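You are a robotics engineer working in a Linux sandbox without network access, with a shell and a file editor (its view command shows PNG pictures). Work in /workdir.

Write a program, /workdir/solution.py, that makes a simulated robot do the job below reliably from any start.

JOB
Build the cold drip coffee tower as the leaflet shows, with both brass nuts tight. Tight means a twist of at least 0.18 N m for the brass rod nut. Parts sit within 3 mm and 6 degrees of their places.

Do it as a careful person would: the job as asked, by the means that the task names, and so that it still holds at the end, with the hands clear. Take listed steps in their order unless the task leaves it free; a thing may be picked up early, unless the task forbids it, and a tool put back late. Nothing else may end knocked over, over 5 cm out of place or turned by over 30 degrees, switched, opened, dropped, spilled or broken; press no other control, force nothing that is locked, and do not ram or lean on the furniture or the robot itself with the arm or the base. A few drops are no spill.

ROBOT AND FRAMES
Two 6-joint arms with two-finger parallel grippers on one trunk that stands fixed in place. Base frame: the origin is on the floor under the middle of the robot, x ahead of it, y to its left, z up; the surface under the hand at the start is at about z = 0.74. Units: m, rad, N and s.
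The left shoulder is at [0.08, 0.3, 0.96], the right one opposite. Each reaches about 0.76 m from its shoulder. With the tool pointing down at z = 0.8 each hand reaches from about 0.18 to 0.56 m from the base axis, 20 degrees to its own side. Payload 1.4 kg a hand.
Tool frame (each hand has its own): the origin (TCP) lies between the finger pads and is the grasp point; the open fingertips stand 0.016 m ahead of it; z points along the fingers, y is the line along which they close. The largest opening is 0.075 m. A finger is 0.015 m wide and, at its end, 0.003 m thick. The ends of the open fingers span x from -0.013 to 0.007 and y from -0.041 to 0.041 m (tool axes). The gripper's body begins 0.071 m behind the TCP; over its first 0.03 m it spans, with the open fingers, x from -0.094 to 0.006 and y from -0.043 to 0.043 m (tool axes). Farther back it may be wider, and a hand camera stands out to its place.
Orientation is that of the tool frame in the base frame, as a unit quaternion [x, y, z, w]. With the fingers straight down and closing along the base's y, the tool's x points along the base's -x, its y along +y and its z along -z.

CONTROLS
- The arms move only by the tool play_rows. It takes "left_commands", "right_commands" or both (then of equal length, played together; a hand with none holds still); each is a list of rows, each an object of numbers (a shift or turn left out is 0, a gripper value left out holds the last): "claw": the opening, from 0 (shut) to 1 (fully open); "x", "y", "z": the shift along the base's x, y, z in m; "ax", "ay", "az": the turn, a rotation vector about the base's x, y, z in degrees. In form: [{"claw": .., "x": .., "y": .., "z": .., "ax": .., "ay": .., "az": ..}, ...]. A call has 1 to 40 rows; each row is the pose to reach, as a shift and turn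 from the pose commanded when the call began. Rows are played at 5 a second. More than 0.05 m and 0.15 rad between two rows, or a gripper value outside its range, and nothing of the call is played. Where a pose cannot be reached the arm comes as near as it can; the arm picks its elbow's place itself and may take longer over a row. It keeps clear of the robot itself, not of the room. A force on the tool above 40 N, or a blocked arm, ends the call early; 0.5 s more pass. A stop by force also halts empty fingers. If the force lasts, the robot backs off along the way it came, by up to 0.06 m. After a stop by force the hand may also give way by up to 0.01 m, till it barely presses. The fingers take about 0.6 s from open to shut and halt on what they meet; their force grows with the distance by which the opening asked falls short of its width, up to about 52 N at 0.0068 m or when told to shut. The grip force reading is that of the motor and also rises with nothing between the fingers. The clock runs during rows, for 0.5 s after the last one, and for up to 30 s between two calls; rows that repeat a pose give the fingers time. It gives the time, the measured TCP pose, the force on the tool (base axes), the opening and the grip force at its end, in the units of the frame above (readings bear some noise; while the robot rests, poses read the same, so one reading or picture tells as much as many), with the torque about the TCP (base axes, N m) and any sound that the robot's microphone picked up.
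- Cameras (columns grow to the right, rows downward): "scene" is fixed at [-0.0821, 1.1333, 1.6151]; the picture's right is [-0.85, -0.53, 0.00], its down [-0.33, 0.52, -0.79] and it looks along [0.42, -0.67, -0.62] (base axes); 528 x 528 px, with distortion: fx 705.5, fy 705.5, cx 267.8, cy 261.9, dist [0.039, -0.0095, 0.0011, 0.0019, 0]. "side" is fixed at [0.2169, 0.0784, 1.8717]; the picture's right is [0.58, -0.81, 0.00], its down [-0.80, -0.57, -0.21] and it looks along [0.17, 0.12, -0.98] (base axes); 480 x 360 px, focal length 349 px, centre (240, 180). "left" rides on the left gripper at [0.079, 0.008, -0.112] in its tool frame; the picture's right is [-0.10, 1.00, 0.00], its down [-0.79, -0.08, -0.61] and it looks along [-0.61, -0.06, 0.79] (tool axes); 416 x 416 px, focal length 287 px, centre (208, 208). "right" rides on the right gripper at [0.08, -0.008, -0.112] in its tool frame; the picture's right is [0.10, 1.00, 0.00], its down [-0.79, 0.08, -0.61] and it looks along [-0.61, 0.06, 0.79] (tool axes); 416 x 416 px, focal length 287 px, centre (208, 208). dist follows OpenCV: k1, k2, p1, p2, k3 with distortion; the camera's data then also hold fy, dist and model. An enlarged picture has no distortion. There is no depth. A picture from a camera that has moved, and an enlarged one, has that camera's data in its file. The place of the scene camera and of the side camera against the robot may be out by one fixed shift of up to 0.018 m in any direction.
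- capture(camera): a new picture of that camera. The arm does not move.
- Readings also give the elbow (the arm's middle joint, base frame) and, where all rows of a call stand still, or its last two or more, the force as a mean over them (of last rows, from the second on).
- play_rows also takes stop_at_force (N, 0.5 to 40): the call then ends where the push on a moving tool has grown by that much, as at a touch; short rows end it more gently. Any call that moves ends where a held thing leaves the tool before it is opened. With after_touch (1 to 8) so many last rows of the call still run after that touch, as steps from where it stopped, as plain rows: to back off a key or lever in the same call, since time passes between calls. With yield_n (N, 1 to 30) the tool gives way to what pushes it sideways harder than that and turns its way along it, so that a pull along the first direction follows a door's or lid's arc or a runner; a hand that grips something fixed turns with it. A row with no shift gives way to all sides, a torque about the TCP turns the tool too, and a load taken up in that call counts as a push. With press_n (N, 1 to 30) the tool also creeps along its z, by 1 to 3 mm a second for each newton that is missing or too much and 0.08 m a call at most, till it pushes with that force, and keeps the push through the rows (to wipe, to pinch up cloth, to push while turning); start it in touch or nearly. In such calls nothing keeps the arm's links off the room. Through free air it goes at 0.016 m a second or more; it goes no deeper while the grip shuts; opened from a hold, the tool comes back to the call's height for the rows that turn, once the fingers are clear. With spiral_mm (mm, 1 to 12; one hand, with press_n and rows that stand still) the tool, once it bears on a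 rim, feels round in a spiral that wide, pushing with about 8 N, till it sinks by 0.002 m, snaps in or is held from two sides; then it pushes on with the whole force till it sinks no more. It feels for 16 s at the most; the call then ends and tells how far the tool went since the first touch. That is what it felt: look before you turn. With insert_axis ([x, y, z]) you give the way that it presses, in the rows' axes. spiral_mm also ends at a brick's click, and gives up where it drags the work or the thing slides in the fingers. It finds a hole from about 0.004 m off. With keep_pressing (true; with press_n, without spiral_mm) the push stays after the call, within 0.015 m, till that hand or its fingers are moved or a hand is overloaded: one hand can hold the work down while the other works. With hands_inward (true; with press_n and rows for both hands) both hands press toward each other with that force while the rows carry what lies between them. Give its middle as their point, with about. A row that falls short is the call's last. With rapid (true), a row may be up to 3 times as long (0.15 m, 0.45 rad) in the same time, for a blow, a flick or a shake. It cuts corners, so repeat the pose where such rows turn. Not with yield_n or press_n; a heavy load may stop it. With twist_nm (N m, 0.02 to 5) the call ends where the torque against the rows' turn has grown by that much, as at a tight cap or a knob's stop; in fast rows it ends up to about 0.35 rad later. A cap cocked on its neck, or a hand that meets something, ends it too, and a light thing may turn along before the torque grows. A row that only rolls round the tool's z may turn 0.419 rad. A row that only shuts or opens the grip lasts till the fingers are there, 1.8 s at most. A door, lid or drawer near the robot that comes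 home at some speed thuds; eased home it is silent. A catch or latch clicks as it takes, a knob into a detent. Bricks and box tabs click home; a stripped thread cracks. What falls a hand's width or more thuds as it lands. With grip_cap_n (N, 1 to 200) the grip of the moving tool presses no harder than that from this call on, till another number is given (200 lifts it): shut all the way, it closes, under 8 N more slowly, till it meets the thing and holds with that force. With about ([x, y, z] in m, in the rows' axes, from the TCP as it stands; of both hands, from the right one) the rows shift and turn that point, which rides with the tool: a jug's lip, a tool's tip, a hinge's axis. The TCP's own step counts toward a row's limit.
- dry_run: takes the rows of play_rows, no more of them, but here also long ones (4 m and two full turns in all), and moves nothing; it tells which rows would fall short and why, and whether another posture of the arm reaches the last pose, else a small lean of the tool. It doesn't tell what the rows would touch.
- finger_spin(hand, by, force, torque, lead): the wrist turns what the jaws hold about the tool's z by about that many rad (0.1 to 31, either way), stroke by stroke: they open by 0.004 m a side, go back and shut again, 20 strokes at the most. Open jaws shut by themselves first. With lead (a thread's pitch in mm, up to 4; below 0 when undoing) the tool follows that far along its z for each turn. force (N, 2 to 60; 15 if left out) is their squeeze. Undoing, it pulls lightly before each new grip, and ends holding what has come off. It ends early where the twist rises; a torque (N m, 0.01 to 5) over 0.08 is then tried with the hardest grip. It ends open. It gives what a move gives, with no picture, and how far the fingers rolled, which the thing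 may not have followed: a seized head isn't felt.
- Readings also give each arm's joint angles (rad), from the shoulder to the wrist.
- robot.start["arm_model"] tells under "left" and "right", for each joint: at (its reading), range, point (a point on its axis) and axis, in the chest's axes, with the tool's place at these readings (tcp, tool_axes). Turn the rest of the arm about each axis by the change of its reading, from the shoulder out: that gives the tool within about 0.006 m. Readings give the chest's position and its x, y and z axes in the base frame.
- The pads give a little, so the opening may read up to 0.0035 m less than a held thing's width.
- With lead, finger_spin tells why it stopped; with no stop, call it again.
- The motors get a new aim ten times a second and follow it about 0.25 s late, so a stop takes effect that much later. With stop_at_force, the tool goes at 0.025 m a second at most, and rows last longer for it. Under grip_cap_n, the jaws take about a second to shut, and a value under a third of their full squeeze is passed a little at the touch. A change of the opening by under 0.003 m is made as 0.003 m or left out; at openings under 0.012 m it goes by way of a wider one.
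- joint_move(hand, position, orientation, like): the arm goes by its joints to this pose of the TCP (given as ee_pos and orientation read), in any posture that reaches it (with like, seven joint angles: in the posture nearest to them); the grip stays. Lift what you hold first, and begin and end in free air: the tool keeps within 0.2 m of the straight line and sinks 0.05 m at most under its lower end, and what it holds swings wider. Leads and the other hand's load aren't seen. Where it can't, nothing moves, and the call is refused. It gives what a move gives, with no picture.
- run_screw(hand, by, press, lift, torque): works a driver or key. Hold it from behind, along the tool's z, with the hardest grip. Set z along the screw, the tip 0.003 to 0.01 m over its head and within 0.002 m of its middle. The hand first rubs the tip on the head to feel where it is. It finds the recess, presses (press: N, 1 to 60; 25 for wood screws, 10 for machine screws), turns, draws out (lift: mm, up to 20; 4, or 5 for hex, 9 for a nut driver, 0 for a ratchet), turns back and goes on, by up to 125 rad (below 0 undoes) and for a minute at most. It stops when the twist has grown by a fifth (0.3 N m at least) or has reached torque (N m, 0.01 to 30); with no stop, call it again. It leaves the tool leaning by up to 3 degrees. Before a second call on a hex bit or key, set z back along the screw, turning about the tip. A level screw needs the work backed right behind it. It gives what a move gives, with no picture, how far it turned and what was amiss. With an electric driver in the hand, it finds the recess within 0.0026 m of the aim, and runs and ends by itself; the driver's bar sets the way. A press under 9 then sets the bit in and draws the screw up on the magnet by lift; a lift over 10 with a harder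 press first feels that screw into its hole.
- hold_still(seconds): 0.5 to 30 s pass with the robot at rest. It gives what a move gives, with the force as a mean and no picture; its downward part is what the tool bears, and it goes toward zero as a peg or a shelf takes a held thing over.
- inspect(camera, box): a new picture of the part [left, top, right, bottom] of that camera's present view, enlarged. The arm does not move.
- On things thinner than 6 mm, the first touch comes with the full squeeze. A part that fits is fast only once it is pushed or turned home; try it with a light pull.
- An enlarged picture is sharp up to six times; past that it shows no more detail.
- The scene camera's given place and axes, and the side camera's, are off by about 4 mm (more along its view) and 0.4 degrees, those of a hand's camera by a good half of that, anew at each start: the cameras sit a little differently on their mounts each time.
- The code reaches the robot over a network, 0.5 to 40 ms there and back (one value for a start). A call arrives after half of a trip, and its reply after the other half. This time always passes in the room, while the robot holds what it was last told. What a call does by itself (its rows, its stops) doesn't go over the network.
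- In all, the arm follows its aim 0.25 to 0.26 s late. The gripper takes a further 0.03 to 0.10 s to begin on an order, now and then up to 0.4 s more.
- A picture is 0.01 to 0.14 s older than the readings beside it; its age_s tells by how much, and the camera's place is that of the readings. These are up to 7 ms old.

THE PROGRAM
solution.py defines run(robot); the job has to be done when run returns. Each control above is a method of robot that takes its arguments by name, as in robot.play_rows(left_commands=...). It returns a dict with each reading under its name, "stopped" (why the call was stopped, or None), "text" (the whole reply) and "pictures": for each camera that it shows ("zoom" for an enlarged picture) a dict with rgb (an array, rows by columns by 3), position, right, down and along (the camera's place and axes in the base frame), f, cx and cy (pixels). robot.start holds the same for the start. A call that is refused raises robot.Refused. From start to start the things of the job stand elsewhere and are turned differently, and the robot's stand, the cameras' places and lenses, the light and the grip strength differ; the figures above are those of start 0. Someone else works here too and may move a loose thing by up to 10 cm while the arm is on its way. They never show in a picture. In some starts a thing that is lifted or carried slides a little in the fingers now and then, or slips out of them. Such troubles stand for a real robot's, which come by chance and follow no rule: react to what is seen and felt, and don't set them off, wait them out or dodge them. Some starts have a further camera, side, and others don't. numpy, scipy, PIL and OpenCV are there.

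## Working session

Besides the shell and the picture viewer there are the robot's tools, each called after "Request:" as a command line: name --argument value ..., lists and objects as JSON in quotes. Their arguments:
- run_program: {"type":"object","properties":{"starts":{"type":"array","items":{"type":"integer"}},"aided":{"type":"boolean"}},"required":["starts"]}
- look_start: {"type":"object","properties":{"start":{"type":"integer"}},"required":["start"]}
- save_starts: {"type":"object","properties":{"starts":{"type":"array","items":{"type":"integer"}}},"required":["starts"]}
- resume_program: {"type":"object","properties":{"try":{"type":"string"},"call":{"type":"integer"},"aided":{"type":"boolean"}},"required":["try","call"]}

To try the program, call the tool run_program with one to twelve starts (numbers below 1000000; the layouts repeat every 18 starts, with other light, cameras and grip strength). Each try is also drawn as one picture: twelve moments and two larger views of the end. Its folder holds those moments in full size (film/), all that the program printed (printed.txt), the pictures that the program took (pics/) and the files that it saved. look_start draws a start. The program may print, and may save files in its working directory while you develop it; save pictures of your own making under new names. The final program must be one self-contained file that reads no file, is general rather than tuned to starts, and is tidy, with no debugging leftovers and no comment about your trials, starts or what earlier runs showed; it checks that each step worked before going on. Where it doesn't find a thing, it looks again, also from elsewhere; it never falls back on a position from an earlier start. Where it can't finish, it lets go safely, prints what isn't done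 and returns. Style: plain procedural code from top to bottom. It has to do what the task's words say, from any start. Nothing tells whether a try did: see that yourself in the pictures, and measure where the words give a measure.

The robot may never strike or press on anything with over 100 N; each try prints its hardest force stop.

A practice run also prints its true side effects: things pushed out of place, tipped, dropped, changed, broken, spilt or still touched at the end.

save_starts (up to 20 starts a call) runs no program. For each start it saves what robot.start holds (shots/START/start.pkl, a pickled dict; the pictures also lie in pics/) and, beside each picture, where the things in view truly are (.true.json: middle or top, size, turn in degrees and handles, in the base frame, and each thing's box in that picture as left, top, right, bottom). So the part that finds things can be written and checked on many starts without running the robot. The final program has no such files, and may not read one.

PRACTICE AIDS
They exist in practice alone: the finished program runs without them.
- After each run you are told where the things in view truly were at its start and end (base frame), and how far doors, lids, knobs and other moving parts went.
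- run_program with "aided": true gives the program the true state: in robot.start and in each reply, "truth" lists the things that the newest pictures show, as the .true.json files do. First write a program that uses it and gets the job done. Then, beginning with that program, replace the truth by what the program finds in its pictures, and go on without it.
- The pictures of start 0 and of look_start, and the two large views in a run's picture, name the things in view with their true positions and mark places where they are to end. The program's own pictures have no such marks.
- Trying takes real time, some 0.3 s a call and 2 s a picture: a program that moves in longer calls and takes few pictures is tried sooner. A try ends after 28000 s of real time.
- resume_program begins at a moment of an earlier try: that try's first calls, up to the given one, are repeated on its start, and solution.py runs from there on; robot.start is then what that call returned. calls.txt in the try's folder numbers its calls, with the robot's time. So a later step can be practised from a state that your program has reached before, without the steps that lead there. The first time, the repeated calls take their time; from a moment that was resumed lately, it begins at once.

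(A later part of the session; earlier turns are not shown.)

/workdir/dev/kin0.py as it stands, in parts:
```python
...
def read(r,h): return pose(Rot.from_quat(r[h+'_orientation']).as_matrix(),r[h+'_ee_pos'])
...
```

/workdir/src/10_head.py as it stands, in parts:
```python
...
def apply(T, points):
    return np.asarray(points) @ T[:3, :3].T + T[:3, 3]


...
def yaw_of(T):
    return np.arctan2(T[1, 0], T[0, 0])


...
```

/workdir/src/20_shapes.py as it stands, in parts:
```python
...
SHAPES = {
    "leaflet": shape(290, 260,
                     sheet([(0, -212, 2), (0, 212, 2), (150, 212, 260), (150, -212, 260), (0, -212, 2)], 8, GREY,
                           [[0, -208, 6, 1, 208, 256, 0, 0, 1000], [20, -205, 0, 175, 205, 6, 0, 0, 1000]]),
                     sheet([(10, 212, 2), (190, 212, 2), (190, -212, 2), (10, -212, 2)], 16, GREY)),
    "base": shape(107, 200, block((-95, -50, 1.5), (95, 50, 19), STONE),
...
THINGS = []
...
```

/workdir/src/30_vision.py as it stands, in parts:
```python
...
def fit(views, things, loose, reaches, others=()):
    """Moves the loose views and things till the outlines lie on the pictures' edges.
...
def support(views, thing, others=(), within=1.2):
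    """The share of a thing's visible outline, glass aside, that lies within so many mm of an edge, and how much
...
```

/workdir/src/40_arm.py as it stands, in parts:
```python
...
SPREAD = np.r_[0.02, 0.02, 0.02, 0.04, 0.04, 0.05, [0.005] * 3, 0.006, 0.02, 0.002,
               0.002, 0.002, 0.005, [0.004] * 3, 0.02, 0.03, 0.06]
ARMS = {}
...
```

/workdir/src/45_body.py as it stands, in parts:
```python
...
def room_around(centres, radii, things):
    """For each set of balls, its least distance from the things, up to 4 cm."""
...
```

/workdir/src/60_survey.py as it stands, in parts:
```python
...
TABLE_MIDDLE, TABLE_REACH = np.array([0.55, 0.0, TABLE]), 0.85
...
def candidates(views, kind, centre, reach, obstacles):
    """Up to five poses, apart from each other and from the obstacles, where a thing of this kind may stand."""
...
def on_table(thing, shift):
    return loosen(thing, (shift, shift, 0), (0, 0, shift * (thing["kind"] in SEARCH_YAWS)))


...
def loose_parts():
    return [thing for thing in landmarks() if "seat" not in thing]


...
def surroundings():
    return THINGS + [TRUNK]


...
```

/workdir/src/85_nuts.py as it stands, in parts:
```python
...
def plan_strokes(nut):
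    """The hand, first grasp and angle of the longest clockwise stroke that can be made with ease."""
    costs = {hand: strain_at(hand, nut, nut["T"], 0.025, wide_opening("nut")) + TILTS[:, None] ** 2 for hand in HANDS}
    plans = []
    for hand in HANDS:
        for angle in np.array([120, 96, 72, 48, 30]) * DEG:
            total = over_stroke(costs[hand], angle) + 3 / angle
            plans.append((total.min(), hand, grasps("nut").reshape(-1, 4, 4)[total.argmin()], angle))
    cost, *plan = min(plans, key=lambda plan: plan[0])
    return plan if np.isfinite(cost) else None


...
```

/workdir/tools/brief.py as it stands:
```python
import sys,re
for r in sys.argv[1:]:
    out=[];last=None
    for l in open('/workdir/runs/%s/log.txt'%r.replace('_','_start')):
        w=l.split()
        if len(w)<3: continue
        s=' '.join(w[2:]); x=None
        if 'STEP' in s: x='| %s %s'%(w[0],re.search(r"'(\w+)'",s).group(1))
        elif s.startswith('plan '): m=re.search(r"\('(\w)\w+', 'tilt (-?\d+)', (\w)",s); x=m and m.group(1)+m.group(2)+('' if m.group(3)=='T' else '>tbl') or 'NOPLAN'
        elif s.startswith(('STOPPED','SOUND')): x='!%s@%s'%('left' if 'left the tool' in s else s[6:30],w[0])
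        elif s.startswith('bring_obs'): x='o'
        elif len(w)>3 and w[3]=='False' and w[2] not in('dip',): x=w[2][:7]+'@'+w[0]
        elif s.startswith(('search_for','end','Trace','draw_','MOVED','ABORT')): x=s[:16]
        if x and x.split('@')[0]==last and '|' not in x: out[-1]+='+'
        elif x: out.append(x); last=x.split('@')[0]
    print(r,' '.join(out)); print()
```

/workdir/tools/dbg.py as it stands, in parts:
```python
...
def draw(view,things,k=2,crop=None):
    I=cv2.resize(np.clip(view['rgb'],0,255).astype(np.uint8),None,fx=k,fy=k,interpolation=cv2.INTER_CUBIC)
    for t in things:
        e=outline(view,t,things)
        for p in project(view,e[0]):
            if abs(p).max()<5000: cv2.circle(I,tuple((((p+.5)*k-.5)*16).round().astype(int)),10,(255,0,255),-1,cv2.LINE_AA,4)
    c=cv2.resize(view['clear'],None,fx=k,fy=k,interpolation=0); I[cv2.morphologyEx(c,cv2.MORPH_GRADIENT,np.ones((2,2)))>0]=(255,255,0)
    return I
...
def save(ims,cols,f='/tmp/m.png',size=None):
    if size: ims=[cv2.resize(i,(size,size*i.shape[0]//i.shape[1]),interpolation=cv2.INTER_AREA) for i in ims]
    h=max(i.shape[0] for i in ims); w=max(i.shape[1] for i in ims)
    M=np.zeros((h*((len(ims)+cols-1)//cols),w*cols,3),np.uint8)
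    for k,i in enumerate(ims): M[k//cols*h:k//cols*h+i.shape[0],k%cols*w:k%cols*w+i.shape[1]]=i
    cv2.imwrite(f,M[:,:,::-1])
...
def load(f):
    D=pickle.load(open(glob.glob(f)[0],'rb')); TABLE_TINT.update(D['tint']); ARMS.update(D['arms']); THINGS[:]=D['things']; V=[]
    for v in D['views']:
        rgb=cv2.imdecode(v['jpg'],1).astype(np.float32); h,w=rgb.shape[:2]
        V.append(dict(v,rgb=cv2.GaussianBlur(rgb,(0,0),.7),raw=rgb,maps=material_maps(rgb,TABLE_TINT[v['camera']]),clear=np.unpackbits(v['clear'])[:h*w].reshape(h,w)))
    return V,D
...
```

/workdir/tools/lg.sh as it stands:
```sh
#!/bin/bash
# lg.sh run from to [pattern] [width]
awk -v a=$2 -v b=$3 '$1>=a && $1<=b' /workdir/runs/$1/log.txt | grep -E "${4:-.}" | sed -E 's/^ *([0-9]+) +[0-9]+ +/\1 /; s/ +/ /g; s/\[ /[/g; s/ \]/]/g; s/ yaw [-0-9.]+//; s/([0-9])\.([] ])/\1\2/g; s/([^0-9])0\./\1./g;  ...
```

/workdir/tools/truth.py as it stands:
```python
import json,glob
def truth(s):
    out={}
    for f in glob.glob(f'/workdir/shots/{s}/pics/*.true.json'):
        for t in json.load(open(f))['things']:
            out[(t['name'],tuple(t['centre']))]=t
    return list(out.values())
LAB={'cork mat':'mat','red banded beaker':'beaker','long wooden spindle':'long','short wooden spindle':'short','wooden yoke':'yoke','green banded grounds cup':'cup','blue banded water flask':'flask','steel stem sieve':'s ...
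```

```bash
cd /workdir && sed -i 's/strain_at(hand, nut, nut\["T"\], 0.025,/strain_at(hand, nut, nut["T"], 0, 0.025,/' src/85_nuts.py; python3 tools/brief.py 018_1 018_9 018_11 018_14 018_17; tools/lg.sh 018_start9 60 170 'stock|plan|refit' 150 | head; tools/lg.sh 018_start17 118 175 'refit beaker|TRUTH|lower|plan' 190; grep -h 'plan long' runs/018_start1/log.txt | tail -1
```

```text
018_1 r32>tbl | 101 mat r18 o | 145 beaker r25 travel@147 pick@147 r25 travel@147 pick@147 r25 travel@147 pick@147 r25 travel@147 pick@147 r25 travel@147 pick@147 r25 MOVED pick@151 r56 o | 187 long l60 o | 236 long NOPLAN draw_ne@236 end real 778 cpu

018_9 | 75 mat r25 MOVED pick@79 l18 poise@88 pick@89 l18 poise@97 pick@98 l18 poise@106 pick@107 l18 poise@116 pick@117 l18 poise@125 pick@126 l18 poise@134 pick@135 l18 poise@143 pick@144 l18 poise@153 pick@154 l18 poise@163 pick@164 end real 528 cpu

018_11 | 75 mat r18 o | 107 beaker r11 o | 142 long l60 o | 186 long l64 o | 232 yoke r32 o | 285 cup r11 o | 322 sieve r25 o | 362 spreader r25 o | 412 short l48 o | 456 short r44 o | 500 yoke l39 o | 544 nut r32 o Traceback (most  end real 1587 cp

018_14 | 75 mat r18 o | 110 beaker r56 o | 156 long r68 poise@184 pick@185 r64 o | 223 long l60 o | 273 yoke r25 o | 317 cup r39 o | 359 sieve r25 o | 407 spreader l32 o | 450 short l32 o | 495 short r32 o | 533 yoke l32 o | 578 nut r32 o Traceback (most  end real 1586 cp

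018_17 | 75 mat r18 o | 110 beaker r18 travel@112 pick@112 r18 o | 154 long l60 o | 196 long r60 o lower@238 | 266 yoke r25 o | 315 cup r56 o | 360 sieve r25 o++ | 412 spreader r25 o | 444 short l68 o lower@485 | 518 short r32 o | 568 yoke r39 o | 614 nut r25 o Traceback (most  end real 1719 cp

60 stock before ['mat', 'cup'] leaf .37 base .86 yoke .97 yoke .96 long 1.00 long .96 shor 1.00 shor 1.00 lid .86 spre .93 valv .84 flas .70 beak .69 
60 stock after []
75 stock before [] leaf .54 base .86 yoke .98 yoke .96 long 1.00 long .96 shor .99 shor .99 lid .88 spre .91 valv .86 flas .72 beak .74 nut .97 nut .9
75 stock after []
75 plan mat [274.4 227.5 740] ('right', 'tilt 25', T) 4.4s
78 refit mat 1 [369.6 183.3 0] lean [0 0] moved [-.5 -3.2 0 0 0 0] ri .95/1.0 [0 -.3 -1.9]
79 plan mat [281.6 325.3 740] ('left', 'tilt 18', T) 1.8s
85 refit mat 2 [368.1 182.2 0] lean [0 0] moved [1.1 -1.6 0 0 0 0] le 1.00/1.0 [-2.3 -.4 -1.2] sc .91/.4 [.1 .1 0] si .93/.6 [-.1 0 -0]
87 refit mat 1 [368.2 180.9 0] lean [0 0] moved [1.3 .1 0 0 0 0] le .97/1.0 [-1 -.1 -1.3]
89 plan mat [284 323.8 740] ('left', 'tilt 18', T) 2.1s
118 refit beaker 1 [-379.6 144 0] lean [0 0] moved [.1 -.5 0 0 0 0] ri .89/1.0 [1.4 .3 -1.6]
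131 refit beaker 2 [-1.9 -.5 48.8] lean [.4 -.1] moved [1 .3 .4 -.2 .1 0] le .81/.5 [-0 1.1 -.9] ri .99/.7 [2.1 .1 -.7] sc .96/.4 [-0 -.1 .1] si 1.00/.1 [-.1 -.1 -0]
143 refit beaker 2 [.9 -1.4 34.4] lean [.1 1] moved [-.3 0 .1 0 .2 0] le .83/.4 [-0 1 -1] ri .98/.7 [2 .1 -.5] sc .96/.4 [0 -.1 .1]
147 lower T 4 [-.9 .6 .7 -.2 -.3 .1] F [-4.2, -2.1, 3.3]
154 refit beaker 2 [.3 .2 29.9] lean [-.3 -.3] moved [-.3 .5 .9 .3 .3 -0] le .84/.8 [.2 .3 -1] ri .90/1.0 [1.2 1.5 -.6] sc .99/.8 [.1 -.1 .2] si .69/.2 [-.1 -.1 -0]
154 TRUTH red banded beaker [.455, -.14, .801] [.769, .834] 0 -38.0
154 plan long [524.1 33.8 740] ('left', 'tilt 60', T) 3.6s
 236   445 plan long [ 795.1 -528.3  740. ] None 1.5s
```

```bash
cd /workdir && cat > tools/track.py <<'E'
import glob,pickle,sys,numpy as np
# track.py run name : where the named part truly was, whenever that changes
last={}
for f in sorted(glob.glob('/workdir/runs/%s/v*.pkl'%sys.argv[1].replace('_','_start'))):
    for t in pickle.load(open(f,'rb')).get('truth') or []:
        if sys.argv[2] in t['name']:
            k=(tuple(t['centre']),t['tilt'])
            if k not in last: print(f.split('/')[-1][1:-4],*t['centre'],t['tilt'],end='; ')
            last[k]=1
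print()
E
python3 tools/track.py 018_17 beaker; tools/lg.sh 018_start17 228 262 'dip|lower' 130;  tools/lg.sh 018_start17 478 512 'dip|lower' 130; tools/lg.sh 018_start9 85 98 'poise'; tools/lg.sh 018_start14 156 186 'poise|plan'; cat > /tmp/a.py <<'E'
exec(open('/workdir/tools/dbg.py').read())
for r,a,b in (('018_start9',86,90),('018_start14',160,185)):
  for m in pickle.load(open('runs/%s/moves.pkl'%r,'rb')):
    if a<=m['call']<=b: print(m['call'],len(m['path']),m['q0'].round(2) if m['call']<a+4 else '',((m['path'][-1]-m['q0'])*1e3).round().astype(int),((m['q1']-m['path'][-1])*1e3).round().astype(int))
E
python3 /tmp/a.py
```

```text
0075_survey 0.312 -0.517 0.772 0; 0131_beaker 0.455 -0.142 0.82 1; 0143_beaker 0.456 -0.139 0.806 1; 0154_beaker 0.455 -0.14 0.801 0; 0243_long 0.457 -0.14 0.801 0; 0491_short 0.459 -0.14 0.801 0; 0518_short 0.46 -0.14 0.801 0; 
228 dip T 2 -.5 dq [0 42 0 0 -2 0] lag [-2 17 2 6 13 -6]
238 dip F 8 76.0 dq [3 124 7 14 -2 -5] lag [3 32 17 19 8 2]
238 lower F 12 [-3.9 -1.4 76 -1.5 4.7 .3] F [-4.2, -2.4, 5.1]
254 dip T 2 -.1 dq [-3 45 0 1 -2 0] lag [3 19 5 4 4 4]
261 dip F 1 2.5 dq [0 17 0 -11 0 0] lag [6 25 -3 16 6 7]
261 lower T 9 [-1.6 -.8 2.5 -.1 0 -.1] F [-2.5, -2.1, 3.7]
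482 dip T 2 .1 dq [0 27 2 -2 0 0] lag [-4 26 1 6 8 -10]
485 dip F 1 39.7 dq [1 1 4 -5 2 0] lag [-3 47 21 11 28 -7]
485 lower F 5 [10 -1.8 39.7 -1.6 -2.2 1.2] F [-4.1, 4.5, 7.2]
507 dip T 2 -3.7 dq [0 30 2 -3 2 0] lag [4 23 1 5 8 8]
511 dip F 1 17.2 dq [3 1 1 -1 2 0] lag [1 47 -3 27 3 -4]
511 lower T 6 [2.5 -1.2 17.2 -1.6 -1.2 -0] F [-5.0, 4.6, 7.2]
88 poise F 1 [-15.1 -1.2 0 -.2 4.1 .1] h 12.6 el 2.61
97 poise F 1 [-14.8 -.3 0 -.3 3.8 0] h 10.6 el 2.62
156 plan long [381.9 336.5 740] ('right', 'tilt 68', T) 3.6s
184 poise F 20 [-.6 -2.2 0 -.2 .5 -.3] h -.9 el 1.03
185 plan long [380.4 335.6 740] ('right', 'tilt 64', T) 3.1s
86 2 [ 0.07  0.05  2.6   0.26 -0.19 -0.65] [  -7  104   18 -132   -3   -3] [-1  0 -3 13  1 -3]
88 1 [ 0.06  0.16  2.61  0.15 -0.19 -0.65] [ -1  38  17 -88  -1   2] [ -1 -35 -15  84   0  -2]
89 3 [ 0.06  0.16  2.61  0.14 -0.19 -0.65] [   0 -107  -38  145    0    0] [  0  -1   9 -25   0   0]
163 2 [ 1.13  1.11  1.01 -0.16  0.06  0.04] [  1  47   3 -44  10   3] [ 0 16 -3 12  2  3]
165 1  [  1   9  14 -56  -2  -3] [  0 -11   2 -11   1  -5]
166 1  [ 0 11 -2 11 -1  5] [ 0 -5 -5 -1  1 -2]
167 1  [ 0  5  5  1 -1  2] [ 0 -1  8  2  1  8]
168 1  [ 0 -5  0  0  0  0] [-1  5  5  1  0  0]
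169 1  [ 0 -8  0  0  0  0] [0 9 0 0 0 0]
170 1  [ 0 -8  0  0  0  0] [ 0  8 -1  2  0  0]
171 1  [ 0 -9  0  0  0  0] [ 0  9  1 -2  0  0]
172 1  [ 0 -8  0  0  0  0] [ 0  9 -1  2  0  0]
173 1  [ 0 -9  0  0  0  0] [0 8 0 0 0 0]
174 1  [ 0 -9  0  0  0  0] [ 0  9  1 -2  0  0]
175 1  [ 0 -8  0  0  0  0] [ 0  8 -1  2  0  0]
176 1  [ 0 -9  0  0  0  0] [0 9 0 0 0 0]
177 1  [ 0 -8  0  0  0  0] [0 8 0 0 0 0]
178 1  [ 0 -8  0  0  0  0] [0 8 0 0 0 0]
179 1  [ 0 -8  0  0  0  0] [0 9 0 0 0 0]
180 1  [ 0 -9  0  0  0  0] [0 8 0 0 0 0]
181 1  [ 0 -8  0  0  0  0] [0 8 0 0 0 0]
182 1  [ 0 -8  0  0  0  0] [0 9 0 0 0 0]
183 1  [ 0 -9  0  0  0  0] [0 8 0 0 0 0]
184 1  [ 0 -8  0  0  0  0] [0 9 0 0 0 0]
185 4  [ -1 -72 -18  91  -1   0] [-3 16 -9  2 -1  0]
```

```bash
cd /workdir && grep -h TEXT runs/018_start9/log.txt | head -2; tools/lg.sh 018_start1 147 152 'refit|plan' 100 | tail -3; cat > /tmp/a.py <<'E'
exec(open('/workdir/tools/dbg.py').read())
for r,a,b in (('018_start17',229,232),('018_start17',483,486),('018_start17',508,511)):
  for m in pickle.load(open('runs/%s/moves.pkl'%r,'rb')):
    if a<=m['call']<=b: print(m['call'],len(m['path']),m['q0'].round(2) if m['call']==a else '',((m['path'][-1]-m['q0'])*1e3).round().astype(int),((m['q1']-m['path'][-1])*1e3).round().astype(int),(m['drag']*1e3).round().astype(int).ravel() if m['call']==a else '')
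V,D=load('runs/018_start1/v0236*'); print([np.linalg.norm((t['T']-ARMS['right']['mount'])[:2,3]) for t in loose_parts() if t['kind']=='long'],ARMS['right']['calibration']*SPREAD*1e3)
print(pickle.load(open('shots/1/start.pkl','rb'))['arm_model']['right']['range'])
V,D=load('runs/018_start15/v*survey*'); L=pickle.load(open('dev/layouts.pkl','rb'))[15][-2]; print(L['T'][:2,3],yaw_of(L['T']))
for T in candidates(V,'leaflet',TABLE_MIDDLE,TABLE_REACH,[]):
    t=dict(kind='leaflet',T=T); fit(V,[t],[on_table(t,40)],(25,12,6),surroundings()); print(T[:2,3],t['T'][:2,3],round(yaw_of(t['T']),2),support(V,t,surroundings(),5),room_around(apply(T,SHAPES['leaflet']['points']),0.,THINGS))
save([draw(V[0],THINGS+[L],1)],1,size=700)
E
python3 /tmp/a.py | sed 's/np.float64//g'
```

```text
  88   212 TEXT left hand out of reach, approached as far as the arm can: row 1 (row 1: the arm would meet the robot's body; short by 0.01 m and 0.052 rad)
  97   222 TEXT left hand out of reach, approached as far as the arm can: row 1 (row 1: the arm would meet the robot's body; short by 0.012 m and 0.052 rad)
147 plan beaker [515.4 -579.5 740] ('right', 'tilt 25', T) 1.2s
150 refit beaker 2 [-445.4 -69.7 0] lean [0 0] moved [-0 .1 0 0 0 0] ri .92/.9 [1.6 .2 -1.3] sc .96/
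151 plan beaker [582 -582.8 740] ('right', 'tilt 56', T) 1.5s
229 6 [ 0.23 -0.17  2.13  0.17 -0.01  0.03] [   5   14  123 -152    6    0] [-1  6 -7  5 -3  0] [ 10  19   9  18  17  18  -6 -18 -24 -32 -18 -18]
230 6  [   1   37   98 -138    4    0] [  0 -12 -18 -30   3  -3] 
483 6 [-0.76  0.28  1.91 -0.22 -0.03 -0.03] [  -5   47   76 -131   -8   -2] [ -2  -3 -11  12  -9   2] [  1  22   4  22  14  16 -16 -36 -31 -27 -16 -17]
484 6  [   1   55   59 -114    8   -3] [  3 -24 -21  -3 -21  -1] 
486 6  [   2  -93 -127  220    2    1] [ -1  -5 -11  -5   3  -1] 
508 6 [-0.75  0.28  1.97 -0.35 -0.01 -0.02] [   2   55   83 -160    5   -4] [ 1 -7 -5  3  2 -3] [ 11  19  10  24  19  17  -9 -38 -26 -25 -19 -18]
509 5  [ -2  64  44 -98  -3   2] [ -2 -16   1 -15  -4   4] 
510 4  [  1  45  14 -29   3  -4] [  1 -22   9 -22   4  -4] 
[(0.509516088878775), (0.7690514992925274)] [-13.18  12.95  -2.36 -18.91 -63.35  33.13  -0.85  -5.22   3.    -8.19 -15.55  -0.13   2.03  -0.43  -0.83   4.25   0.98   0.29   8.    10.94  40.31]
[[-2.58309, 3.01942], [-1.53589, 2.05949], [0.0, 0.0], [0.03491, 3.05433], [-1.53589, 1.53589], [0.03491, 3.10669], [-2.05949, 2.05949]]
[ 0.79 -0.07] -0.07955640359319802
[ 0.71 -0.66] [ 0.7  -0.66] 0.8 ((0.09889770758848739), (9.16960418785958)) 0.0021020383215789515
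[ 0.8  -0.17] [ 0.8  -0.17] -0.04 ((0.5308126643838876), (12.299878706790496)) 0.04
[ 0.63 -0.16] [ 0.63 -0.16] 0.79 ((0.2119673090745255), (12.219714497114662)) -0.0020000000000000018
[ 0.81 -0.2 ] [ 0.8  -0.19] -0.03 ((0.4912182608409366), (12.301945621411617)) 0.04
[ 0.56 -0.03] [ 0.57 -0.03] -0.71 ((0.2193941572906673), (9.667691910886168)) -0.0020000000000000018
```

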